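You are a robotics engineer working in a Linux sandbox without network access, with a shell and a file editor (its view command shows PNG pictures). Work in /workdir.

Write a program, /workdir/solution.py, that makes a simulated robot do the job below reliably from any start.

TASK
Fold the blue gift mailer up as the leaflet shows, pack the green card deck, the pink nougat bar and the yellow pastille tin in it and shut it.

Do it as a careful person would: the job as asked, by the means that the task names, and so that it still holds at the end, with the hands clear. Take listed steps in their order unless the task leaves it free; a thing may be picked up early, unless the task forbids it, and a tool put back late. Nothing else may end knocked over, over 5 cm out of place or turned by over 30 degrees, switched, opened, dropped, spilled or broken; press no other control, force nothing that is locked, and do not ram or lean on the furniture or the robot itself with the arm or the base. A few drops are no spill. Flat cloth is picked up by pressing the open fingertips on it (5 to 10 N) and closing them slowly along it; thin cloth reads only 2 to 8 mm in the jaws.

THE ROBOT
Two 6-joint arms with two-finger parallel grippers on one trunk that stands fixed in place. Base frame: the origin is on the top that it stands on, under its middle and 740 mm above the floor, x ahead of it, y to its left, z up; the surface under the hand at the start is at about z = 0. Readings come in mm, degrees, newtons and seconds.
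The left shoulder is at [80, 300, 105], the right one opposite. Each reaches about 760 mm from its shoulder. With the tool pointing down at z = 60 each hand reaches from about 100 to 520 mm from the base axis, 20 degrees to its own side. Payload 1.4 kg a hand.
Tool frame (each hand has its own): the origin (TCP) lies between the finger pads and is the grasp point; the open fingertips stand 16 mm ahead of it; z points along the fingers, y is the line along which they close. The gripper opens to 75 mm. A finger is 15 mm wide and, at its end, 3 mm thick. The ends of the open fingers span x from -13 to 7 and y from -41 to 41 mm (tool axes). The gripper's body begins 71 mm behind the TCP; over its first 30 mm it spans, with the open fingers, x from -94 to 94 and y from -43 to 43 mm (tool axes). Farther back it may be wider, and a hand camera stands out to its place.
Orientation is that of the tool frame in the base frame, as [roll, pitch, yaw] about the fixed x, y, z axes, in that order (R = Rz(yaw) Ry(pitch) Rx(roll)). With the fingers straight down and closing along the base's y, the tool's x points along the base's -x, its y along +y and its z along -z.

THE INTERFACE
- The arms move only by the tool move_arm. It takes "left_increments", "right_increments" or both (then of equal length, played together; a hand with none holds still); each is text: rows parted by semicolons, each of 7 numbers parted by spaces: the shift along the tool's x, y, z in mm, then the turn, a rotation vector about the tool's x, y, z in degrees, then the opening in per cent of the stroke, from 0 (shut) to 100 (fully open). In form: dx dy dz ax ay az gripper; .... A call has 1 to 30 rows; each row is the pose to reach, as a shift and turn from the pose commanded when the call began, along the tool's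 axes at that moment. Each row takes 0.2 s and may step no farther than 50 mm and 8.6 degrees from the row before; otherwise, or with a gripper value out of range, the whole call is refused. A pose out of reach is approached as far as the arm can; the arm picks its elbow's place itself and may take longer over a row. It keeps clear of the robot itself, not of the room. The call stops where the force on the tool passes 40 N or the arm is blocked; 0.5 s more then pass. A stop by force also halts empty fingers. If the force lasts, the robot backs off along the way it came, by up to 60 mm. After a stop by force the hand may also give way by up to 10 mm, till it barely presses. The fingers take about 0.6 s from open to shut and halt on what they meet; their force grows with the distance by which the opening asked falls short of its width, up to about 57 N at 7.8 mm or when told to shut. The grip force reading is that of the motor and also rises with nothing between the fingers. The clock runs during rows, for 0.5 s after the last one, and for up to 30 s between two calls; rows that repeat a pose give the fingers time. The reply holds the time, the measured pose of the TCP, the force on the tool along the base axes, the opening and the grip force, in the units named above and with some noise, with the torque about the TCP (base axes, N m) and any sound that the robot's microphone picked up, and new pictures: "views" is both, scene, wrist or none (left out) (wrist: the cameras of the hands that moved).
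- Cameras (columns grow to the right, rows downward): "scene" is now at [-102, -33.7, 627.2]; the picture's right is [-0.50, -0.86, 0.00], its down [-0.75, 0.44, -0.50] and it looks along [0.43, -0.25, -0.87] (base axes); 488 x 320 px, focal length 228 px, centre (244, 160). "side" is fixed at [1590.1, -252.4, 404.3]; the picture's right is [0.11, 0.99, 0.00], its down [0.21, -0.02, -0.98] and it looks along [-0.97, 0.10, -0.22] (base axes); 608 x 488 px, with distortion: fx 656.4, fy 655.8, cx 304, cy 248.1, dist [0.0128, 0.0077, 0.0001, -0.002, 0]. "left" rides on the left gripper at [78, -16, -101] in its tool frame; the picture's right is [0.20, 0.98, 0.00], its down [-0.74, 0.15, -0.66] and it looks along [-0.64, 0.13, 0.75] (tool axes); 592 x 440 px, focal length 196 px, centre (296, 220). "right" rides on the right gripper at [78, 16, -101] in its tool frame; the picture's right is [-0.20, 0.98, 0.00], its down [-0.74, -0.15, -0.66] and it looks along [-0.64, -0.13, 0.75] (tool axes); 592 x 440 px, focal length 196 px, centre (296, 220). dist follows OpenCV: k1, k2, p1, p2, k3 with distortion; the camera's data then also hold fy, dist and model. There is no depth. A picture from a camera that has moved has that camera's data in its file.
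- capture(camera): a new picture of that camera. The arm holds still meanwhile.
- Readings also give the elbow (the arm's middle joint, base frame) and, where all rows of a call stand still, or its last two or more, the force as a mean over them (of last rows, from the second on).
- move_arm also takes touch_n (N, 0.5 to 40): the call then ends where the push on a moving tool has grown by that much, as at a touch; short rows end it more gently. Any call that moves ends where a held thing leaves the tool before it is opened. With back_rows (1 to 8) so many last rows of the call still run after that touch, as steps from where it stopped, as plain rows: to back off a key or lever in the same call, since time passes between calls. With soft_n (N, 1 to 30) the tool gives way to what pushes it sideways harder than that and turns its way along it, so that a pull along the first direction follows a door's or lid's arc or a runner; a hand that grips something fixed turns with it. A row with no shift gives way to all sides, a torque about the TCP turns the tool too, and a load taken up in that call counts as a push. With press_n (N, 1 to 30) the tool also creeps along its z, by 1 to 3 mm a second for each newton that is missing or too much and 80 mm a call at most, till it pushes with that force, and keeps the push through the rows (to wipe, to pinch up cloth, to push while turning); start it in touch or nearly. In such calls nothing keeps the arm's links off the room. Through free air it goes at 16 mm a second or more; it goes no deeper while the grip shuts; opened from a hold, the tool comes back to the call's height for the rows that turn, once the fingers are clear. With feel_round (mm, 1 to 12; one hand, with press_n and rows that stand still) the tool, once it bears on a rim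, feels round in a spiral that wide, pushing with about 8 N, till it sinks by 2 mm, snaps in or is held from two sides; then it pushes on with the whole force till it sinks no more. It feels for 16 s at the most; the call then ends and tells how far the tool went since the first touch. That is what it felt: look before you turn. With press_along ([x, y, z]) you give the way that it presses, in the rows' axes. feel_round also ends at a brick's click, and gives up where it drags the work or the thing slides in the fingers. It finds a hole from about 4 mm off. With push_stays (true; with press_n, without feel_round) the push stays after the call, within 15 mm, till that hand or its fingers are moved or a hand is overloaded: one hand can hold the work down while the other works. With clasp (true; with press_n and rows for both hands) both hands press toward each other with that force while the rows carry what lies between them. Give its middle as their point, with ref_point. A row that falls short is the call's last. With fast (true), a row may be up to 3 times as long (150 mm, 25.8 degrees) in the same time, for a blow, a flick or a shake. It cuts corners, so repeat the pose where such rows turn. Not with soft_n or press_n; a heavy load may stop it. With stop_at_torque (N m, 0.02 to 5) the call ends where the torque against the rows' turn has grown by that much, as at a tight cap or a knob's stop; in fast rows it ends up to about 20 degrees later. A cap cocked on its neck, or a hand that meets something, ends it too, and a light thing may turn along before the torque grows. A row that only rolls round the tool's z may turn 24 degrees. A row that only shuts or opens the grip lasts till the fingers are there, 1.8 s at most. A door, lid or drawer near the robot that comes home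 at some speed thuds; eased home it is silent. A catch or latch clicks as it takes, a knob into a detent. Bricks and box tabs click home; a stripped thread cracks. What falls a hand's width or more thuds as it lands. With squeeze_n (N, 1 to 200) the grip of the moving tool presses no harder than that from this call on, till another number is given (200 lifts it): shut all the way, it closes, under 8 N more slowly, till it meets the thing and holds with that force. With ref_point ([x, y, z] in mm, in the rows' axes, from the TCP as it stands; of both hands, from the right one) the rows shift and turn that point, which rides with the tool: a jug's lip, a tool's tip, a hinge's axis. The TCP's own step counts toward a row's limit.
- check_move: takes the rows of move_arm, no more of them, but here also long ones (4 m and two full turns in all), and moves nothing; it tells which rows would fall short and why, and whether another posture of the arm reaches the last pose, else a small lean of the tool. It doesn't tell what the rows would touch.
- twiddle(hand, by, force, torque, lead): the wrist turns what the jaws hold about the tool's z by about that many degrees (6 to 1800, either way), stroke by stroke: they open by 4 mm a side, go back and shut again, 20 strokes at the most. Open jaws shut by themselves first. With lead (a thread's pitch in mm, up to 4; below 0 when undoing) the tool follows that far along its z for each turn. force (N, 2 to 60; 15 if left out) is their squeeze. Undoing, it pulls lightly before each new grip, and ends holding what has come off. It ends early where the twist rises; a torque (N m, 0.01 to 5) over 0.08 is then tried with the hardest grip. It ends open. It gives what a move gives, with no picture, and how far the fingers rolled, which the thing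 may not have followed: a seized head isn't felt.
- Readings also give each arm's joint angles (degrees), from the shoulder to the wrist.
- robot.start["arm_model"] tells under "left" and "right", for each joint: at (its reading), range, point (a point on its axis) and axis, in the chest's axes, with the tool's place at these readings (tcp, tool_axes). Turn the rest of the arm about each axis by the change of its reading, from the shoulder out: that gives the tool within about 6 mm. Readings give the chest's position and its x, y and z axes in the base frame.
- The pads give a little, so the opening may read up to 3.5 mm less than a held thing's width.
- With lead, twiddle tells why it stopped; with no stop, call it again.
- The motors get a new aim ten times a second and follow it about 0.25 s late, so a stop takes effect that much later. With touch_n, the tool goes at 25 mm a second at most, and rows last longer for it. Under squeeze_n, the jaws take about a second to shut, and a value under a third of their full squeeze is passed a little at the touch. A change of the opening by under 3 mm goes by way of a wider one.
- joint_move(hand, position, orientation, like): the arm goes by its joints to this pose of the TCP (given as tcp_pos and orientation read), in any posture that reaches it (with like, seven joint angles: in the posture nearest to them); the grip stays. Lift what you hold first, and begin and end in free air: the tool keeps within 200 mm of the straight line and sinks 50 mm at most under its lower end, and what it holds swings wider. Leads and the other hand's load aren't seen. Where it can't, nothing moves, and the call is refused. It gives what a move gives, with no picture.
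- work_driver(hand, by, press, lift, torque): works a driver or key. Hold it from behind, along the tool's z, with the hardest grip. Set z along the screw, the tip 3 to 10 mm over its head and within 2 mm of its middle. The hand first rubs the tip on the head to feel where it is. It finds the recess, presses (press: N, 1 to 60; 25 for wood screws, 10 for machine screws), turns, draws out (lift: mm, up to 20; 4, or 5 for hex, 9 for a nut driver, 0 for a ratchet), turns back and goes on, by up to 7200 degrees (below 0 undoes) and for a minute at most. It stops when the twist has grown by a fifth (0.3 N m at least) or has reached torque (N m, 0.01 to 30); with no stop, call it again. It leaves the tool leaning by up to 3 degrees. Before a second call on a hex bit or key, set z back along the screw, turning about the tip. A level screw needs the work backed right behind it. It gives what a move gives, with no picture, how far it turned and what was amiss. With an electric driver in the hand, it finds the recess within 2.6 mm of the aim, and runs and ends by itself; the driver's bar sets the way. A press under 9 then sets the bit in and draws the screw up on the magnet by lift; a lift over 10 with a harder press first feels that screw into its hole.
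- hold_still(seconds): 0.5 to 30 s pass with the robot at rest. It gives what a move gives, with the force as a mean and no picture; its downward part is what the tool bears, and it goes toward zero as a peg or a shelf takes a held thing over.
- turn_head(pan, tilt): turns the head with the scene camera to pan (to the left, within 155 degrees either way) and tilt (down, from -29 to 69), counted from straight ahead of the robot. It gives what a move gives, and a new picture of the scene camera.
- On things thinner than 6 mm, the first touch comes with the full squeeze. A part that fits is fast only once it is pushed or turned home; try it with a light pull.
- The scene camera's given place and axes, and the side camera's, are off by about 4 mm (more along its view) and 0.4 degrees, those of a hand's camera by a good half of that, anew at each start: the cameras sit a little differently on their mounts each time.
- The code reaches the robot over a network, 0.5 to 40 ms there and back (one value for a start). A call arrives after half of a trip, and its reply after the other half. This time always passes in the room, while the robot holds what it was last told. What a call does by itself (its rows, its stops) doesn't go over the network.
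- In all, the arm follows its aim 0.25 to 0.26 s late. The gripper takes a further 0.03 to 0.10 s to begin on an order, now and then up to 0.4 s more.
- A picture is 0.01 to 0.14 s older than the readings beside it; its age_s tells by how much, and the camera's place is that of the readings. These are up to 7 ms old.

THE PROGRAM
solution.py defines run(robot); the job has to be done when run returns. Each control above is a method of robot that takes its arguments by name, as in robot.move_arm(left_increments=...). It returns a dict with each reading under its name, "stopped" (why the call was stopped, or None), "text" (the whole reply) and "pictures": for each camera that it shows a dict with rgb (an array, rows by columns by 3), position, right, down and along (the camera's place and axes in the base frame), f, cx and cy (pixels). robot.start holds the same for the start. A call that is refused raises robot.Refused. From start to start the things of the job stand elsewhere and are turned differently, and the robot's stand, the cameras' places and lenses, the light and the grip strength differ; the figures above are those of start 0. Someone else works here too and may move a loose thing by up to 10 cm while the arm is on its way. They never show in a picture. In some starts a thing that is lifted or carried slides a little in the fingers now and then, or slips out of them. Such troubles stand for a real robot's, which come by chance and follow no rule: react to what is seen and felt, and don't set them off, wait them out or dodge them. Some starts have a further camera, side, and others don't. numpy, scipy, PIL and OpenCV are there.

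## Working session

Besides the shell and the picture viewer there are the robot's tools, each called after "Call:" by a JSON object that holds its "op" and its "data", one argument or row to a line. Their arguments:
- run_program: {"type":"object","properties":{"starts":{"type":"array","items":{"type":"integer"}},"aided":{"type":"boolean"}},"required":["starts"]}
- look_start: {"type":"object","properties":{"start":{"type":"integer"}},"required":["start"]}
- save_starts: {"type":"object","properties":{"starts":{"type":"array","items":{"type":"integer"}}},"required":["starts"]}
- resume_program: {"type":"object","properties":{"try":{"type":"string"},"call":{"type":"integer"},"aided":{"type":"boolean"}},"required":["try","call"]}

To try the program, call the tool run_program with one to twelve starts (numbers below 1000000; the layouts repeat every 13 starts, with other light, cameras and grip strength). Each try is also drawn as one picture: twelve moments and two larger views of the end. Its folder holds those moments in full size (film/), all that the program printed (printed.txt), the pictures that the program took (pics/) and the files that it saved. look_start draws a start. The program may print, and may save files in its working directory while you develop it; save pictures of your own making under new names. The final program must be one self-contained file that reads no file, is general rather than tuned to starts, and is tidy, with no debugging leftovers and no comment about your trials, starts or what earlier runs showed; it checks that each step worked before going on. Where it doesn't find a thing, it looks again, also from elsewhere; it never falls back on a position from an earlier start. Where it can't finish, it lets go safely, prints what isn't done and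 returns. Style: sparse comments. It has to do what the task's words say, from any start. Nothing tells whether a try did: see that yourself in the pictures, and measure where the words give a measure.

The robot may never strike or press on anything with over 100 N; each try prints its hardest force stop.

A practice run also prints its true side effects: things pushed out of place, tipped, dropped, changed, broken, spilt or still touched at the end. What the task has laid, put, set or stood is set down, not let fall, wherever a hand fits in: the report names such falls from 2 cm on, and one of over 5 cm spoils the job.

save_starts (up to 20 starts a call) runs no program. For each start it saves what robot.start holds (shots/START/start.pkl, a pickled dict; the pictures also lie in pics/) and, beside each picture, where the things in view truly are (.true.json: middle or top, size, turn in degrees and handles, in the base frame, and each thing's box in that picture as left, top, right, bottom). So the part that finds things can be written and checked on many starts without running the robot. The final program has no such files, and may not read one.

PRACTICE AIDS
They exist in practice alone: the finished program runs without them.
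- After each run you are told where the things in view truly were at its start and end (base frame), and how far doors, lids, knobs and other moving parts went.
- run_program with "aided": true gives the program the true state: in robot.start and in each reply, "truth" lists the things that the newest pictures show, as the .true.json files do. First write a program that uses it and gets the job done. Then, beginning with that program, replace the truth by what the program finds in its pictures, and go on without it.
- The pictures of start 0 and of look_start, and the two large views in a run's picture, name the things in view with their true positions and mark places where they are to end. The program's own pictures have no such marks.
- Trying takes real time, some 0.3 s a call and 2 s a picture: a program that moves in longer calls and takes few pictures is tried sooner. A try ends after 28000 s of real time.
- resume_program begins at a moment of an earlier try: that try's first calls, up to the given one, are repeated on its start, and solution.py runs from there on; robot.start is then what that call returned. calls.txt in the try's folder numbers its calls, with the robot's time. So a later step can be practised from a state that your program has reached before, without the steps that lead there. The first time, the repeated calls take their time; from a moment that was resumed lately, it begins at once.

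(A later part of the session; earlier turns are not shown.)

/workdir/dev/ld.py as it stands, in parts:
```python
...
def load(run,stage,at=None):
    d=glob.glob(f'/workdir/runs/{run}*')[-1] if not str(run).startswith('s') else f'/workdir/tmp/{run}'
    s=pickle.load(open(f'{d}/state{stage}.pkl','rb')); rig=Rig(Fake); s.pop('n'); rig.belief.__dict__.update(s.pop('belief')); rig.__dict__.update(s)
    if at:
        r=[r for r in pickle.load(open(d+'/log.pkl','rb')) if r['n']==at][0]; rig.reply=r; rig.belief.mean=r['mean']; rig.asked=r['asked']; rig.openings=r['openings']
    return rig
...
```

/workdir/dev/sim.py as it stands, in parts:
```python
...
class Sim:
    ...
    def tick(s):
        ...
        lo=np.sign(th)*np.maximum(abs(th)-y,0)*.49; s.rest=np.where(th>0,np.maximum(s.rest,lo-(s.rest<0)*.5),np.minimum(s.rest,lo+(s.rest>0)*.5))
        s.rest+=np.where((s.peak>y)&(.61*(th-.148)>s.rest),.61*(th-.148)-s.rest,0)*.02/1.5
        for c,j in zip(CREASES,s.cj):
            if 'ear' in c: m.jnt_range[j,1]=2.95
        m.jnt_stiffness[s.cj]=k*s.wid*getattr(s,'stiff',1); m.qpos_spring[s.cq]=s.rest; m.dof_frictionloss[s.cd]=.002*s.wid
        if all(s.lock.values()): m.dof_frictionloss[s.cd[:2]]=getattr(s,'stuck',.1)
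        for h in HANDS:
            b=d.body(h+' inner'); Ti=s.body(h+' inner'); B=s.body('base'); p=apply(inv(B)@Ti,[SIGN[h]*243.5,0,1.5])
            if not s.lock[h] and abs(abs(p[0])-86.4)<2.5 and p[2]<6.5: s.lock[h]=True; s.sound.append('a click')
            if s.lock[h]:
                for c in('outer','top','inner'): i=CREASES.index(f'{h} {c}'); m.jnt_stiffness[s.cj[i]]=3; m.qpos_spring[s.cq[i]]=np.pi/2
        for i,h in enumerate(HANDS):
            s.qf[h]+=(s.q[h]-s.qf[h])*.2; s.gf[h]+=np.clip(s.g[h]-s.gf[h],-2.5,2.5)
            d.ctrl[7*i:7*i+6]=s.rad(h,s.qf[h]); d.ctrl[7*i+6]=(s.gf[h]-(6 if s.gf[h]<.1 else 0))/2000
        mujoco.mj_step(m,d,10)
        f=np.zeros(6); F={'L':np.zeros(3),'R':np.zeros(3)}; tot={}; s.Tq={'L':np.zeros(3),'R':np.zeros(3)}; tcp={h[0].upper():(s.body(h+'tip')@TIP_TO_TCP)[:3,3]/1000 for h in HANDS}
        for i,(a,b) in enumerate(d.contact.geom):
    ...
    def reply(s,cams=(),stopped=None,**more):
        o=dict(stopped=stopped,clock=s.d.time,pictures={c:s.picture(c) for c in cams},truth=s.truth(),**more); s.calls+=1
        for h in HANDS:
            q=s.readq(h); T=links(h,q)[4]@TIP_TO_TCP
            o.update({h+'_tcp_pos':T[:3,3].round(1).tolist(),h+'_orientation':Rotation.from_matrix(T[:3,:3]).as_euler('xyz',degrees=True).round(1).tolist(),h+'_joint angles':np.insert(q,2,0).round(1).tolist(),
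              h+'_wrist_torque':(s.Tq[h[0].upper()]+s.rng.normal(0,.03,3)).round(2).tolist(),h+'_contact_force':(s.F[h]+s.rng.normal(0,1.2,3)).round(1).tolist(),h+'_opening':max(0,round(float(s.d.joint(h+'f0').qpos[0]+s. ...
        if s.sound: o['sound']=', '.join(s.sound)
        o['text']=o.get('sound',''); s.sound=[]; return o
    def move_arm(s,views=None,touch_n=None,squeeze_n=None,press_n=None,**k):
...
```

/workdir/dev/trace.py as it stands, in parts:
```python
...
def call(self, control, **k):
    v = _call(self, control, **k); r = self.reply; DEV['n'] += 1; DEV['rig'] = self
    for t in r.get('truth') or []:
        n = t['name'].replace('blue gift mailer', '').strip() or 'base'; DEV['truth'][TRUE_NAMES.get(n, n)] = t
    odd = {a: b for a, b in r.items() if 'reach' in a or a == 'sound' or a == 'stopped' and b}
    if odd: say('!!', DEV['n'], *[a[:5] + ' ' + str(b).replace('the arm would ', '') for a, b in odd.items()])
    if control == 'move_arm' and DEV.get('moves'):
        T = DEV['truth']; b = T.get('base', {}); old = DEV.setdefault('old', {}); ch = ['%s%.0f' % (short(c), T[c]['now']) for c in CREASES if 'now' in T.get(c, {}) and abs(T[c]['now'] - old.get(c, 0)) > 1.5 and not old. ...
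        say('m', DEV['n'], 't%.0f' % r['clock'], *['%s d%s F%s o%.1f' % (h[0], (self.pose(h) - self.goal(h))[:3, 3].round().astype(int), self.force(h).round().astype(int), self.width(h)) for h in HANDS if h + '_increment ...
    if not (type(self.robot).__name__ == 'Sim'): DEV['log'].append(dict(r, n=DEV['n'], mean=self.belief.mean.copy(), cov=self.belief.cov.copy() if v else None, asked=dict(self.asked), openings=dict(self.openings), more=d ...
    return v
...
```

View /workdir/tmp/a.png

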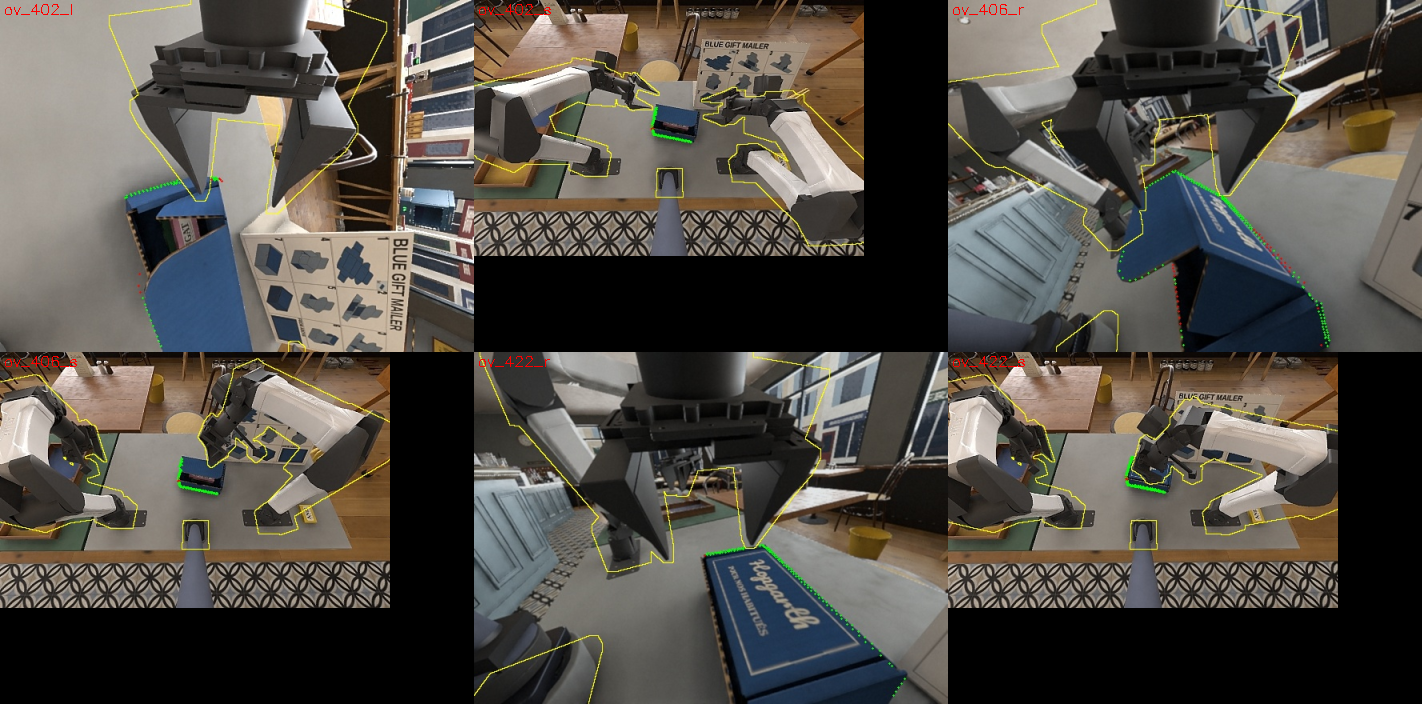

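```bash
cd /workdir; cat > tmp/t1.py <<'E'
import pickle,glob,collections
K=collections.defaultdict(list)
for f in sorted(glob.glob('/workdir/runs/*/log.pkl')):
    try: L=pickle.load(open(f,'rb'))
    except Exception: continue
    for r in L:
        if isinstance(r,dict):
            for l in str(r.get('text','')).split('\n'): K[l.split(':')[0][:40]].append((f[14:17],r.get('n'),l[:150]))
for k,v in K.items():
    if len(v)<300: print(len(v),v[-1])
E
python tmp/t1.py; du -sh runs; grep -n "def lock_side" -B42 -A45 src/f_sides.py
```

```text
30 ('036', 160, 'left hand out of reach, approached as far as the arm can: row 2 (row 2: the arm would meet the other arm; short by 2.0 mm and 3.0 degrees)')
245 ('078', 418, 'left_mean force: [-0.15, 0.07, -0.07]')
245 ('078', 418, 'right_mean force: [1.37, -0.55, 2.88]')
248 ('078', 420, 'stops so far: 1, the hardest at 43 N')
3 ('009', None, 'stopped in row 4 (left hand): the force on the tool passed its limit at 40 N (the readings are from after the stop); the commanded pose is now the mea')
1 ('009', None, 'stopped in row 3 (left hand): the force on the tool passed its limit at 40 N (the readings are from after the stop); the commanded pose is now the mea')
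1 ('009', None, 'stopped in row 6 (left hand): the force on the tool passed its limit at 40 N (the readings are from after the stop); the commanded pose is now the mea')
1 ('011', None, 'stopped in row 1 (left hand): the force on the tool passed its limit at 50 N (the readings are from after the stop); the commanded pose is now the mea')
1 ('011', None, 'stopped in row 2 (left hand): the force on the tool passed its limit at 47 N (the readings are from after the stop); the commanded pose is now the mea')
1 ('011', None, 'stopped in row 14 (left hand): the force on the tool passed its limit at 45 N (the readings are from after the stop); the commanded pose is now the me')
1 ('014', 30, 'stopped in row 15 (left hand): the force on the tool passed its limit at 40 N (the readings are from after the stop); the commanded pose is now the me')
71 ('075', 375, "right hand out of reach, approached as far as the arm can: row 6 (row 6: the arm would meet the robot's body; short by 16.0 mm and 0.0 degrees)")
8 ('049', 195, 'the right forearm leant on something, up to 11 N')
3 ('062', 235, 'stopped in row 1 (right hand): the force on the tool passed its limit at 42 N (the readings are from after the stop); the commanded pose is now the me')
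1 ('048', 193, 'stopped in row 15 (right hand): the arm was blocked; the commanded pose is now the measured one')
1 ('049', 194, 'stopped in row 16 (right hand): the arm was blocked; the commanded pose is now the measured one')
3 ('066', 275, 'stopped in row 2 (right hand): the force on the tool passed its limit at 42 N (the readings are from after the stop); the commanded pose is now the me')
1 ('056', 237, 'stopped in row 7 (right hand): the held thing left the tool; the commanded pose is now the measured one')
1 ('057', 238, 'stopped in row 5 (right hand): the held thing left the tool; the commanded pose is now the measured one')
3 ('069', 305, 'heard: click, click')
1 ('069', 312, 'stopped in row 8 (left hand): the force on the tool passed its limit at 43 N (the readings are from after the stop); the commanded pose is now the mea')
1.6G	runs
212-    bracing, under = not rolled(belief, other), max(4, belief.angles[f"{hand} outer"] - 9)
213-    rig.travel(hand, at_side(hand, belief.box, *lifting(under, 45)).goal, 0)
214-    for place in [*map(lifting, np.linspace(under, 90, 8)), *map(rolling, (30, 45, 60, 75))]:
215-        if bracing:
216-            bear_evenly(rig, other)
217-        rig.go(hand, at_side(hand, belief.box, *place), squeeze_n=20)
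218-    expect_side(belief, hand, (90, 64, 11), 4)
219-    if bracing:
220-        lifted = shift(z=12) @ rig.pose(other)
221-        rig.go(other, Step(lifted, speed=40), Step(lifted @ shift(-30, 0, -40)))
222-        for wall in EAR_BENDS:
223-            belief.expect(wall, LEANING - 1, 1)
224-
225-
226-def pinch(rig, hand, *steps):
227-    """Squeezes a rolled wall during these steps and eases off again. Returns how thin the wall became."""
228-    with contextlib.suppress(Trouble):
229-        rig.go(hand, Step(opening=0, wait=1), *steps, squeeze_n=20)
230-    width = rig.width(hand)
231-    with contextlib.suppress(Trouble):
232-        rig.go(hand, Step(opening=width + 4.5, wait=0.4))
233-    return width
234-
235-
236-def seat_tabs(rig, hand):
237-    """Presses a rolled wall down with the palm while pinches lead its tabs into their slots."""
238-    box = rig.belief.box
239-    pose = box @ shift((inv(box) @ rig.pose(hand))[0, 3] - 90 * SIGN[hand]) @ mirrored(hand, ASTRIDE)
240-    rig.go(hand, Step(shift(z=7) @ pose, speed=40))
241-    idle = rig.force(hand)[2]
242-    for depth in range(-2, 11, 3):
243-        rig.go(hand, Step(rig.pushing(hand, shift(z=-depth) @ pose, -6 * Z), speed=40))
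244-        if rig.force(hand)[2] > idle + 6:
245-            break
246-    push = 6
247-    for force in (12, 18, 23, 27, 29, 29):
248-        pose[2, 3] = rig.pose(hand)[2, 3]
249-        push = min(force + 4, push + force - rig.force(hand)[2])
250-        pinch(rig, hand, Step(rig.pushing(hand, pose, -push * Z), speed=15))
251-    rig.go(hand, Step(shift(z=3) @ rig.pose(hand), speed=40))
252-
253-
254:def lock_side(rig, hand):
255-    belief, other, inner = rig.belief, OTHER[hand], f"{hand} inner"
256-    hold = take_front(rig, other, [], SIDE_GRIPS)
257-    steps = [at_side(hand, belief.box, *rolling(angle)) for angle in range(60, 181, 15)]
258-    if norm((rig.pose(hand) - steps[1].goal)[:3, 3]) > 60:
259-        rig.travel(hand, shift(*belief.box[:3, :3] @ (20 * SIGN[hand], 0, 25)) @ steps[0].goal, steps[0].opening)
260-        rig.go(hand, Step(shift(z=-25) @ rig.goal(hand)), steps[0])
261-    rig.go(hand, *steps[1:], squeeze_n=20)
262-    # Two leaning walls would prop the top up with their ears.
263-    rig.go(other, hold(belief.box, 91))
264-    any(pinch(rig, hand) < 10.5 for _ in range(5))
265-    seat_tabs(rig, hand)
266-    rig.go(other, hold(belief.box, LEANING))
267-    rig.go(hand, Step(opening=30, wait=0.6), Step(rig.pose(hand) @ shift(z=-85)))
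268-    let_go(rig, other)
269-    belief.expect("front", LEANING, 1)
270-    belief.expect("back", LEANING, 2)
271-    views = rig.look("scene", other)
272-    state = max(((90, 90, 90), (82, 43, 75)), key=lambda angles: likeness(
273-        views, belief.panels(dict(zip((f"{hand} outer", f"{hand} top", inner), angles))), inner))
274-    expect_side(belief, hand, state, 0.3 if state[1] == 90 else 5)
275-    check(rig, "scene", *HANDS, moved=3)
276-    if state[1] < 90:
277-        raise Trouble(f"the tabs of the {hand} wall do not hold")
```

```bash
cd /workdir; cat > tmp/t1.py <<'E'
import pickle,glob,collections
for f in sorted(glob.glob('/workdir/runs/0[5-7]*/log.pkl')):
    L=pickle.load(open(f,'rb'))
    hit=[i for i,r in enumerate(L) if 'heard' in r]
    for i in hit:
        print(f[14:17],'calls',L[0]['n'],L[-1]['n'])
        for r in L[i-3:i+3]:
            T={t['name'][17:]:t.get('now') for t in r.get('truth') or []}
            print('  ',r['n'],repr(r.get('heard')),[(h[0],round(r[h+'_contact_force'][2]),r[h+'_opening'],T.get(h+' wall top'),T.get(h+' inner wall')) for h in('left','right')])
E
python tmp/t1.py; sed -i "s/a == 'sound'/a in ('sound', 'heard') or 'leant' in a/" dev/trace.py; sed -i "s/o\['sound'\]=/o['heard']=/;s/o.get('sound','')/o.get('heard','')/;s/s.sound.append('a click')/s.sound.append('click, click')/" dev/sim.py; sed -n 1,28p src/f_sides.py; sed -n 60,211p src/f_sides.py
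```

```text
057 calls 236 261
   254 None [('l', 1, 57.6, None, None), ('r', 18, 8.8, 74.9, 105.3)]
   255 None [('l', 0, 57.6, None, None), ('r', 22, 8.8, 76.7, 103.5)]
   256 None [('l', 1, 57.6, None, None), ('r', 23, 8.8, 78.3, 101.9)]
   257 'click, click' [('l', 0, 57.6, None, None), ('r', 24, 9.0, 79.7, 100.6)]
   258 None [('l', 1, 57.6, -0.0, None), ('r', 17, 20.2, 80.6, 98.8)]
   259 None [('l', 1, 57.6, -0.0, None), ('r', 17, 20.2, 80.6, 98.8)]
068 calls 219 296
   249 None [('l', 0, 2.6, None, None), ('r', 23, 12.8, 70.2, 107.4)]
   250 None [('l', 1, 2.6, None, None), ('r', 26, 8.6, 71.5, 108.7)]
   251 None [('l', 1, 2.6, None, None), ('r', 23, 13.6, 78.5, 100.8)]
   252 'click, click' [('l', 1, 2.6, None, None), ('r', 31, 8.8, 80.9, 99.4)]
   253 None [('l', 2, 2.6, None, None), ('r', 29, 13.6, 82.6, 96.8)]
   254 None [('l', 1, 2.6, None, None), ('r', 35, 9.0, 86.1, 94.2)]
069 calls 297 324
   302 None [('l', 5, 15.4, 69.3, 109.3), ('r', 0, 2.6, 88.2, 91.2)]
   303 None [('l', 13, 15.4, 69.3, 109.4), ('r', 0, 2.6, 88.2, 91.2)]
   304 None [('l', 13, 8.8, 72.7, 107.5), ('r', 0, 2.6, 88.2, 91.2)]
   305 'click, click' [('l', 8, 13.6, 80.4, 99.0), ('r', 0, 2.6, 88.2, 91.2)]
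   306 None [('l', 19, 8.8, 81.3, 99.0), ('r', 0, 2.6, 88.2, 91.2)]
   307 None [('l', 17, 12.8, 83.5, 95.9), ('r', 0, 2.6, 88.2, 91.2)]


# ---------------------------------------------------------------- ears and side walls

EAR_PLACE = (228, 45, -96)
SIDE_PLACE = (236, 28, -82)
# A right hand's azimuth, lean and spin at the start, in the middle and at the end of folding each ear.
EAR_ATTITUDES = {"back": ((180, 66, 250), (139, 53, 255), (119, 49, 256)),
                 "front": ((150, 34, 240), (145, 28, 226), (140, 22, 211))}
EAR_BENDS = {"back": 171, "front": 165}
SPREAD = 58
TIPPING = 56
LEANING = 84
# The right hand astride a rolled wall, so deep that its palm bears on the wall's top.
ASTRIDE = tool((90, 17, 15), 180, 0, -90) @ turn(-34 * Y)
TIPPING_GRIPS = [tool((30, -54, 51), 180, lean, 180) for lean in (0, 10)]


def own(hand, angles):
    """The angles of the mailer as the right hand would meet them in this hand's place."""
    return {name.replace(hand, "@").replace(OTHER[hand], "left").replace("@", "right"): angle
            for name, angle in angles.items()}


def sided(side, place):
    return np.array(place if side == "right" else (place[0], -place[1], -180 - place[2]))


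def fold_ear(rig, hand, wall):
    belief, ear = rig.belief, f"{hand} {wall} ear"

    def pose(angle):
        return belief.box @ on_ear(hand, wall, belief.angles, angle)

    start = belief.angles[ear] - 18
    rig.travel(hand, pose(start) @ shift(z=-25), 0)
    check(rig, hand, moved=1)
    with contextlib.suppress(Trouble):
        rig.go(hand, *[Step(pose(angle), speed=80) for angle in np.linspace(start, EAR_BENDS[wall], 9)], Step(wait=3))
    rig.go(hand, *[Step(pose(angle)) for angle in (140, 115, 90, 62)], Step(pose(62) @ shift(z=-25)))
    for crease in (wall, f"{hand} wing"):
        belief.expect(crease, belief.angles[crease], 5)
    if gauge(rig, ear, (0, 110), hand, "scene") < 62:
        raise Trouble(f"the {ear} does not stay in")


def fold_ears(rig, hand):
    holder, angles = OTHER[hand], rig.belief.angles
    poses = [on_ear(hand, wall, angles, angle) @ shift(z=-back) for wall, most in EAR_BENDS.items()
             for angle, back in ((-18, 25), (-18, 0), (15, 0), (62, 25), (most, 0))]
    rig.travel(hand, REST)
    bring(rig, holder, work_place(rig, hand, EAR_PLACE, lambda box: box @ poses), grips=SIDE_GRIPS)
    for wall in EAR_ATTITUDES:
        fold_ear(rig, hand, wall)
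    let_go(rig, holder)


def at_side(hand, box, tip, lean, tilt, opening):
    """The step that brings a hand's inner fingertip to this place beside the mailer."""
    azimuth = 180 + np.interp(tip[0], (110, 190), (0, 9 - SIGN[hand] * heading(box[:, 1])))
    pose = tool(tip, azimuth, lean, -90) @ turn(-tilt * Y) @ shift(y=-opening / 2)
    return Step(box @ mirrored(hand, pose), opening, 70)


def lifting(angle, out=0):
    """The right hand bearing the side wall's three panels at this angle; it opens as they come up."""
    x, _, z = apply(turn(-angle * Y, 93 * X), (216 + out, 0, -2))
    return (x, -17, z), *(np.interp(angle, (20, 50, 80), values) for values in ((56, 60, 65), (5, 5, 16), (0, 0, 72)))


def rolling(angle):
    """The right hand turning the inner wall over the top by this angle while it backs the outer wall."""
    radius = np.interp(angle, (25, 110, 180), (52, 57, 52))
    x, z = 88 - radius * sin(angle) + 3 * cos(angle), 77 + radius * cos(angle) + 3 * sin(angle)
    across = 94 - x, max(z - 58, np.interp(angle, (110, 150), (10, 0)))
    y, tilt = (np.interp(angle, (30, 75, 135, 165), values) for values in ((-17, -17, 17, 17), (23, 33, 40, 35)))
    return (x, y, z), heading(across), tilt, norm(across)


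def over_ears(back, tilt, ear=91):
    """The open right hand with a finger across the top of each ear; a tilt lifts the front finger off."""
    spot = apply(fold({"back": back, "right back ear": ear})["right back ear"], (111, 124.5, PIVOT))
    return turn(-tilt * X, spot) @ tool(spot, 180, 66, 180) @ turn(16 * X) @ shift(-5, SPREAD / 2 + 1.5, 11)


def bear_evenly(rig, hand):
    """Presses and rolls the bracing hand until its front finger bears as much as the other."""
    axis = rig.belief.box[:3, 0]
    for _ in range(12):
        if rig.pose(hand)[2, 3] < over_ears(90, 0)[2, 3] - 14:
            raise Trouble(f"the {hand} hand slipped off the ears")
        if rig.force(hand)[2] < 6:
            rig.go(hand, Step(rig.pushing(hand, rig.goal(hand), -3 * Z)))
        elif rig.reply[hand + "_wrist_torque"] @ axis > 0.02:
            rig.go(hand, Step(shift(z=-0.4) @ turn(axis, rig.pose(hand)[:3, 3]) @ rig.goal(hand)))
        else:
            return


def brace_walls(rig, hand):
    """Holds the front and back walls upright by two ears. Else the other ears do not fit into the side wall."""
    belief, other = rig.belief, OTHER[hand]

    def pose(*state):
        return belief.box @ mirrored(hand, over_ears(*state))

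    def pressed(force, *state):
        return Step(rig.pushing(hand, pose(*state), -force * Z - belief.box[:3, 1]), speed=50)

    rig.go(other, holding(rig, other)(belief.box, 90))
    belief.expect("front", 90, 2)
    rig.travel(hand, shift(z=25) @ pose(max(85, belief.angles["back"] + 15), 7), SPREAD)
    check(rig, hand, other, moved=1)
    states = np.linspace((belief.angles["back"], 7, belief.angles[f"{hand} back ear"]), (93, 7, 98), 5)
    rig.go(hand, Step(shift(z=8) @ pose(*states[0])), Step(pose(*states[0])), *[pressed(7, *state) for state in states])
    rig.go(hand, pressed(13, 93, 6, 98))
    bear_evenly(rig, hand)
    let_go(rig, other)
    check(rig, hand, other, "scene", moved=2, spans={"front": (66, 94), "back": (50, 94)})
    if min(belief.angles["front"], belief.angles["back"]) < 81:
        raise Trouble("the front and back walls do not stand upright")


def tipped(side, angle):
    return turn(SIGN[side] * angle * Y, SIGN[side] * 93 * X)


def tip_over(rig, hand):
    """Tips the mailer onto a flat side wall, which then stands high enough for a finger to get under it."""
    belief, tilts = rig.belief, [tipped(hand, angle) for angle in np.linspace(0, TIPPING, 7)]
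    shape = rim_points(belief.angles)
    sweep = np.vstack([apply(tilt, shape[shape[:, 2] > 20]) for tilt in tilts[2::2]])

    def ease(box):
        return min(fixture_gap(rig, apply(box, sweep)),
                   grip_ease(rig, hand, box @ tilts[::2], belief.angles["front"], TIPPING_GRIPS)[0])

    rig.travel(OTHER[hand], REST)
    place = place_near(rig, sided(hand, SIDE_PLACE), ease, 25)
    hold = bring(rig, hand, place, place @ tilts[::2], TIPPING_GRIPS)
    steps = [hold(belief.box @ tilt) for tilt in tilts]
    rig.go(hand, *steps, Step(wait=3), *steps[::-1])
    let_go(rig, hand)
    if gauge(rig, f"{hand} outer", (0, 60), hand, "scene") < 10:
        raise Trouble(f"the {hand} wall did not come up")


def rolled(belief, side):
    return belief.angles[f"{side} top"] > 80


def side_place(rig, hand):
    def bracing_ease(box):
        return min(grip_ease(rig, hand, [box], rig.belief.angles["front"], SIDE_GRIPS)[0],
                   rig.ease(OTHER[hand], [box @ mirrored(OTHER[hand], over_ears(92, 0))]))

    course = lifting(18, 45), lifting(18), lifting(50), *map(rolling, (25, 110, 180))
    return work_place(rig, hand, SIDE_PLACE, lambda box: [at_side(hand, box, *c).goal for c in course],
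                      lambda box: np.inf if rolled(rig.belief, OTHER[hand]) else bracing_ease(box))


def raise_side(rig, hand):
    other = OTHER[hand]
    tip_over(rig, hand)
    if rolled(rig.belief, other):
        rig.travel(hand, REST)
        bring(rig, other, side_place(rig, hand), grips=SIDE_GRIPS)
    else:
        bring(rig, hand, side_place(rig, hand), grips=SIDE_GRIPS)
        brace_walls(rig, other)


def expect_side(belief, side, angles, spread):
    for crease, angle in zip(("outer", "top", "inner"), angles):
        belief.expect(f"{side} {crease}", angle, spread)


def roll_side(rig, hand):
    """Stands a side wall up and folds its top over the ears, which then keep the front and back nearly upright."""
    belief, other = rig.belief, OTHER[hand]
```

```bash
cd /workdir && wc src/*.py && cat src/h_run.py && cat src/c_rig.py
```

```text
   223   1257   8586 src/a_geom.py
   437   2771  23119 src/b_see.py
   299   1960  15802 src/c_rig.py
   316   1729  14729 src/d_start.py
   315   1988  15295 src/e_fold.py
   277   1597  12880 src/f_sides.py
   208   1153   9500 src/g_shut.py
    32    161   1456 src/h_run.py
  2107  12616 101367 total


# ---------------------------------------------------------------- the job

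STAGES = [("find the mailer", survey),
          ("fold the front wall up", raise_front),
          ("lift the lid", lift_lid),
          ("fold the back wall up", bend_back),
          ("fold the left ears in", lambda rig: fold_ears(rig, "left")),
          ("fold the right ears in", lambda rig: fold_ears(rig, "right")),
          ("raise the right wall", lambda rig: raise_side(rig, "right")),
          ("roll the right wall", lambda rig: roll_side(rig, "right")),
          ("lock the right wall", lambda rig: lock_side(rig, "right")),
          ("raise the left wall", lambda rig: raise_side(rig, "left")),
          ("roll the left wall", lambda rig: roll_side(rig, "left")),
          ("lock the left wall", lambda rig: lock_side(rig, "left")),
          ("set the mailer between the hands", move_to_packing),
          *[(f"pack the {name}", lambda rig, name=name: pack(rig, name)) for name in ITEMS],
          ("fold the tuck", fold_tuck),
          ("fold the wings", fold_wings),
          ("lead the wings in", lower_lid),
          ("shut the lid", shut_lid)]


def run(robot):
    rig = Rig(robot)
    for index, (_, stage) in enumerate(STAGES):
        try:
            stage(rig)
        except (Trouble, robot.Refused) as trouble:
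            print(f"Stopped because {trouble}. Not done: " + "; ".join(name for name, _ in STAGES[index:]))
            return


# ---------------------------------------------------------------- moving

# A goal is a pose, reached on a straight line, or six joint angles, or None to stay.
Step = namedtuple("Step", "goal opening speed wait", defaults=(None, None, 100, 0))
ROW = 0.2
STIFFNESS = 1000 * np.array([300, 400, 440, 17, 14, 12])
REST = np.array([-25.0, -20, 112, 72, 90, 0])


def tool(tip, azimuth, lean=0.0, spin=0.0):
    """A hand whose fingers lean from straight down towards the azimuth. With no spin its camera is on top."""
    return shift(*tip) @ turn(azimuth * Z) @ turn(-lean * Y) @ turn(180 * X) @ turn(spin * Z)


def mirrored(hand, pose):
    """The left hand's counterpart of a right hand's pose in the mailer's frame."""
    return pose if hand == "right" else np.diag([-1, 1, 1, 1]) @ pose @ np.diag([1, -1, 1, 1])


FINGER_BALLS = np.array([[0, 1, -4, 4], [-4, 2, -16, 8], [-3, 3, -31, 8], [-20, 3, -31, 8], [-5, 6, -49, 11],
                         [-22, 6, -49, 11], [-39, 6, -51, 11], [-7, 10, -69, 14], [-32, 10, -69, 14],
                         [-57, 10, -70, 14], [-81, 10, -79, 14]], float)
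PALM_BALLS = np.array([[x, y, -95, 20] for x in (-79, -56, -32, -9) for y in (-26, 0, 26)]
                      + [[-45, 0, z, 35] for z in (-130, -158, -186)] + [[20, 0, -132, 15], [45, 0, -132, 15]], float)


def arm_balls(hand, q, tip, opening):
    """Spheres that fill a hand and its arm; those of the fingers come first."""
    finger = FINGER_BALLS + [0, opening / 2, 0, 0]
    balls = np.vstack([finger, finger * [1, -1, 1, 1], PALM_BALLS, [83, 16 * SIGN[hand], -127, 28]])
    chain = links(hand, q)
    arm = [apply(chain[3], [(0, 0, -WRIST), (20, 0, -35), (48, 0, 0)]),
           apply(chain[1], [(-60, 0, z) for z in range(0, 250, 50)]),
           apply(chain[0], [(0, 0, z) for z in range(0, 270, 53)])]
    return np.vstack([np.c_[apply(tip, balls[:, :3]), balls[:, 3]], np.c_[np.vstack(arm), np.full(14, 38)]])


def slab(pose, corners):
    low, high = corners.min(0), corners.max(0)
    return pose @ shift(*(low + high) / 2), (high - low) / 2


def strips(name):
    """Slabs that together cover a panel; a wing's slanted edge takes several."""
    edge = SAMPLES[OWNERS == list(PANELS).index(name)]
    bounds = np.linspace(edge[:, 0].min(), edge[:, 0].max(), 6 if "wing" in name else 2)
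    return [slab(np.eye(4), edge[(edge[:, 0] > a - 2) & (edge[:, 0] < b + 2)]) for a, b in zip(bounds, bounds[1:])]


STRIPS = [(name, *strip) for name in PANELS for strip in strips(name)]
FEET = np.array([[0, 0, 0], *[shoulder(hand) * [1, 1, 0] for hand in HANDS]])
BODY = [slab(shift(30) @ turn(-19.5 * Y), cuboid((-15, 15), (-15, 15), (0, 640))),
        slab(np.eye(4), cuboid((-42, 42), (-42, 42), (0, 50))),
        *[slab(shift(*foot), cuboid((-42, 42), (-42, 42), (0, 140))) for foot in FEET[1:]]]


class Rig:
    """The robot with what it believes about itself and the things round it."""

    def __init__(self, robot):
        self.robot, self.reply, self.belief = robot, dict(robot.start), Belief()
        self.asked = {hand: self.joints(hand) for hand in HANDS}
        self.openings = {hand: self.width(hand) for hand in HANDS}
        self.adrift = set(HANDS)
        self.fixtures = list(BODY)
        self.items, self.loads, self.packed = {}, {}, []
        self.table, self.work_areas = None, []
        self.random = np.random.default_rng(0)

    def joints(self, hand):
        return np.delete(self.reply[hand + "_joint angles"], 2)

    def width(self, hand):
        return self.reply[hand + "_opening"]

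    def force(self, hand):
        return np.array(self.reply[hand + "_contact_force"])

    def pose(self, hand):
        return self.belief.hand(hand, self.joints(hand))

    def goal(self, hand):
        return self.belief.hand(hand, self.asked[hand])

    def call(self, control, **arguments):
        """Uses one of the robot's controls and returns the views that come with the reply."""
        reply = getattr(self.robot, control)(**arguments)
        self.reply = {**{key: self.reply[key] for key in self.robot.start}, **reply}
        state = [{hand: read(hand) for hand in HANDS} for read in (self.joints, self.width)]
        return [self.belief.mount(View(name, picture, *state, self.loads))
                for name, picture in (reply.get("pictures") or {}).items() if name in PART]

    def look(self, *cameras):
        return [view for camera in cameras for view in self.call("capture", camera=camera)]

    def rows(self, plans):
        """Joint angles and openings, row by row; the hands take their n-th steps together."""
        rows = {hand: [(self.asked[hand], self.openings[hand])] for hand in plans}
        for steps in itertools.zip_longest(*plans.values(), fillvalue=Step()):
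            courses, count = [], 1
            for hand, step in zip(plans, steps):
                course = self.course(hand, rows[hand][-1][0], step.goal)
                marks = [links(hand, course(share))[4] for share in np.linspace(0, 1, 7)]
                for a, b in zip(marks, marks[1:]):
                    way = max(norm((b - a)[:3, 3]), min(5.8, step.speed / 20) * norm(turn_of(inv(a) @ b)))
                    count = max(count, int(np.ceil(6 * way / (step.speed * ROW))))
                courses.append(course)
            for hand, step, course in zip(plans, steps, courses):
                opening = rows[hand][-1][1]
                change = 0 if step.opening is None else step.opening - opening
                levels = max(1, abs(change) // 3.2)
                rows[hand] += [(course(i / count), opening + change * np.ceil(levels * i / count) / levels)
                               for i in range(1, count + 1)]
                rows[hand] += rows[hand][-1:] * round(max(s.wait for s in steps) / ROW)
        return rows

    def reach(self, hand, goal):
        q, margin = (goal, 1) if goal.ndim == 1 else self.belief.aim(hand, goal)
        if margin < 0:
            raise Trouble(f"the {hand} hand cannot reach its place")
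        return q

    def course(self, hand, q, goal):
        if goal is None or goal.ndim == 1:
            return lambda share: q if goal is None else q + share * (goal - q)
        start = self.belief.hand(hand, q)
        return lambda share: self.reach(hand, blend(start, goal, share))

    def increments(self, hand, rows):
        back, lines = inv(links(hand, self.asked[hand])[4] @ TIP_TO_TCP), []
        for q, opening in rows:
            change = back @ links(hand, q)[4] @ TIP_TO_TCP
            row = *change[:3, 3], *turn_of(change), np.clip(100 * opening / STROKE, 0, 100)
            lines.append(" ".join(f"{value:.3f}" for value in row))
        return "; ".join(lines)

    def move(self, plans, **options):
        """Plays lists of steps by hand. A row that falls short in clear space is asked again with a slight lean."""
        rows, spare = self.rows(plans), 5
        while (count := min(31, *map(len, rows.values())) - 1) > 0:
            texts = {hand + "_increments": self.increments(hand, rows[hand][1:count + 1]) for hand in plans}
            for hand in plans:
                self.asked[hand], self.openings[hand] = rows[hand][count]
            self.call("move_arm", **texts, **options)
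            short = {key.split()[0]: int(re.search(r"\d+", text)[0])
                     for key, text in self.reply.items() if "out of reach" in key}
            for hand in plans:
                rows[hand] = rows[hand][min([count, *short.values()]):]
                self.asked[hand], self.openings[hand] = rows[hand][0]
            for hand in HANDS if self.reply["stopped"] else short:
                self.asked[hand] = self.joints(hand) - self.give(
                    hand, self.joints(hand), self.force(hand), self.reply[hand + "_wrist_torque"], TIP_TO_TCP)
                self.adrift.add(hand)
            spare -= len(short)
            if self.reply["stopped"] or spare < 0 or any(
                    self.room(hand, self.width(hand), [], floor=-99)(rows[hand][0][0]) < 5 for hand in short):
                raise Trouble(f"a move ended early: {self.reply['stopped'] or 'out of reach'}")
            for hand in plans if short else ():
                q, opening = rows[hand][0]
                leaning = q + self.random.normal(0, [0, 0, 0, 0.1, 0.1, 0.3])
                rows[hand][:1] = [(via, opening) for via in np.linspace(self.asked[hand], leaning, 3)]

    def go(self, hand, *steps, **options):
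        self.move({hand: steps}, **options)

    def anchor(self, hand):
        """Makes the robot's commanded pose known again after a stop."""
        if hand in self.adrift:
            tcp = links(hand, self.asked[hand])[4] @ TIP_TO_TCP
            angles = Rotation.from_matrix(tcp[:3, :3]).as_euler("xyz", degrees=True)
            with contextlib.suppress(self.robot.Refused):
                self.call("joint_move", hand=hand, position=tcp[:3, 3].tolist(), orientation=angles.tolist())
                self.adrift.remove(hand)

    def obstacles(self, panels=None, skip=()):
        panels = self.belief.panels() if panels is None else panels
        return (self.fixtures + [(panels[name] @ pose, half) for name, pose, half in STRIPS if name not in skip]
                + [slab(pose, item_corners(name)) for name, pose in self.items.items() if name not in skip])

    def room(self, hand, opening, obstacles=None, other_q=None, floor=0.0, berth=1.0):
        """A function that tells how clear of everything an arm is at given joint angles."""
        other = OTHER[hand]
        other_q = self.asked[other] if other_q is None else other_q
        theirs = arm_balls(other, other_q, self.belief.hand(other, other_q), self.openings[other])
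        guard = guard_balls(other, other_q)
        slabs = [(shift(z=floor - 500), [2000, 2000, 500])] + (self.obstacles() if obstacles is None else obstacles)
        backs, halves = inv([pose for pose, _ in slabs]), np.array([half for _, half in slabs])

        def clearance(q):
            tip = self.belief.hand(hand, q)
            balls = arm_balls(hand, q, tip, opening)[:-6]
            if hand in self.loads:
                load = cuboid((-0.4, 0, 0.4), (-0.35, 0.35), (0,)) * ITEMS[self.loads[hand]]
                balls = np.vstack([balls, np.c_[apply(tip, load), np.full(len(load), 16)]])
            local = balls[:, :3] @ backs[:, :3, :3].transpose(0, 2, 1) + backs[:, None, :3, 3]
            things = norm(np.maximum(abs(local) - halves[:, None], 0), axis=2) - balls[:, 3]
            wrist = apply(links(hand, q)[3], [(-55, 0, 10)])
            return min(things.min(), balls_gap(balls, theirs) / berth, 2 * body_gap(hand, q) + 4,
                       balls_gap(guard_balls(hand, q), guard) + 2, fixture_gap(self, wrist) - 48)
        return clearance

    def route(self, hand, end, clearance):
        """Joint angles to pass through on a clear way to the end."""
        start = self.asked[hand]
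        needs = [(q, clearance(q) - 3) for q in (start, end)]

        def free(q):
            ways = [(need, abs(q - near).max()) for near, need in needs]
            return clearance(q) > min(14, *(max(need + way / 4, min(0, need + way)) for need, way in ways))

        def open_way(a, b):
            shares = np.linspace(0, 1, 3 + int((abs(b - a) * [2, 2, 2, 1.3, 1, 0.7]).max() / 4))[1:-1]
            return all(free(a + share * (b - a)) for share in self.random.permutation(shares))

        if open_way(start, end):
            return [end]
        trees = [[[start]], [[end]]]
        for attempt in range(1500):
            spread = min(1.5, 0.3 + attempt / 100) * np.array([20, 18, 18, 22, 22, 25])
            via = start + self.random.uniform() * (end - start) + self.random.normal([0, -0.7, 0, 0, 0, 0]) * spread
            via = np.clip(via, np.maximum(LOW + 4, [-70, -30, 40, -90, 0, -120]), HIGH - 4)
            if not free(via):
                continue
            joined = [next((way + [via] for way in sorted(tree, key=lambda w: norm(w[-1] - via) + 30 * len(w))[:3]
                            if open_way(way[-1], via)), None) for tree in trees]
            if all(joined):
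                return joined[0][1:] + joined[1][-2::-1]
            for tree, way in zip(trees, joined):
                tree += [way] if way else []
        raise Trouble(f"the {hand} hand finds no clear way")

    def travel(self, hand, goal, opening=None):
        """Goes through free air to a pose or to joint angles."""
        end, opening = self.reach(hand, goal), self.openings[hand] if opening is None else opening
        if abs(end - self.asked[hand]).max() < 0.01 and opening == self.openings[hand]:
            return
        way = self.route(hand, end, self.room(hand, self.width(hand) if hand in self.loads else opening, berth=3))
        self.go(hand, Step(opening=opening), *[Step(q, speed=220) for q in way])
        self.anchor(hand)

    def rest(self):
        for hand in sorted(HANDS, key=lambda hand: self.asked[hand][1]):
            self.travel(hand, REST)

    def ease(self, hand, poses, clearance=None):
        """The least of the joint margins and clearances at these poses."""
        least = np.inf
        for pose in poses:
            q, margin = self.belief.aim(hand, pose)
            least = min(least, 2 * margin, clearance(q) if clearance and margin > 0 else 2 * body_gap(hand, q) + 4)
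            if least < -10:
                break
        return least

    def best(self, options, score, enough=10):
        """The first option that scores enough, or else the one that scores most."""
        scored = []
        for option in options:
            scored.append((score(option), option))
            if scored[-1][0] >= enough:
                break
        if not scored:
            raise Trouble("there is no room to work")
        return max(scored, key=lambda pair: pair[0])

    @staticmethod
    def give(hand, q, force, torque=(0, 0, 0), point=np.eye(4)):
        """How far the soft joints give under a force and a torque at a point of the hand."""
        here, *nudged = [links(hand, q + d)[4] @ point for d in 0.01 * np.eye(7, 6, -1)]
        work = [np.degrees((pose - here)[:3, 3] @ force) + 1000 * turn_of(pose @ inv(here)) @ torque for pose in nudged]
        return np.degrees(work) / 0.01 / STIFFNESS

    def pushing(self, hand, pose, force):
        """The pose to ask of the soft arm so that it stays at a pose while it exerts a force."""
        q = self.belief.aim(hand, pose)[0]
        return self.belief.hand(hand, q + self.give(hand, q, force))

    def touch(self, hand, pose, level):
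        """Lowers the fingertips from just above a pose onto a surface at a known level. Returns the pose on it."""
        idle, tips = self.force(hand)[2], cuboid((-5, 5), np.array([-1, 1]) * (self.width(hand) / 2 + 1.5), (0,))
        pose = shift(z=level - apply(pose, tips)[:, 2].min()) @ pose
        for depth in range(0, 21, 3):
            self.go(hand, Step(self.pushing(hand, shift(z=-depth) @ pose, -8 * Z), speed=40))
            if self.force(hand)[2] - idle > 5 and (self.pose(hand) - self.goal(hand))[2, 3] > 2:
                break
        else:
            raise Trouble(f"the {hand} hand feels nothing under it")
        q, sunk = self.joints(hand), level - (1.8 if self.width(hand) > 5 else 0.5)
        self.belief.learn(hand, lambda e: apply(self.belief.hand(hand, q, e), tips)[:, 2].min() - sunk, 0.4)
        return pose

    def press(self, hand, pose, level, force):
        """Pushes straight down on a surface with about that force."""
        pose = self.touch(hand, pose, level)
        self.go(hand, Step(self.pushing(hand, pose, -force * Z), speed=40))
        if force > 15:
            self.go(hand, Step(self.pushing(hand, pose, self.force(hand) * [0.8, 0.8, 0] - force * Z), speed=40))
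```

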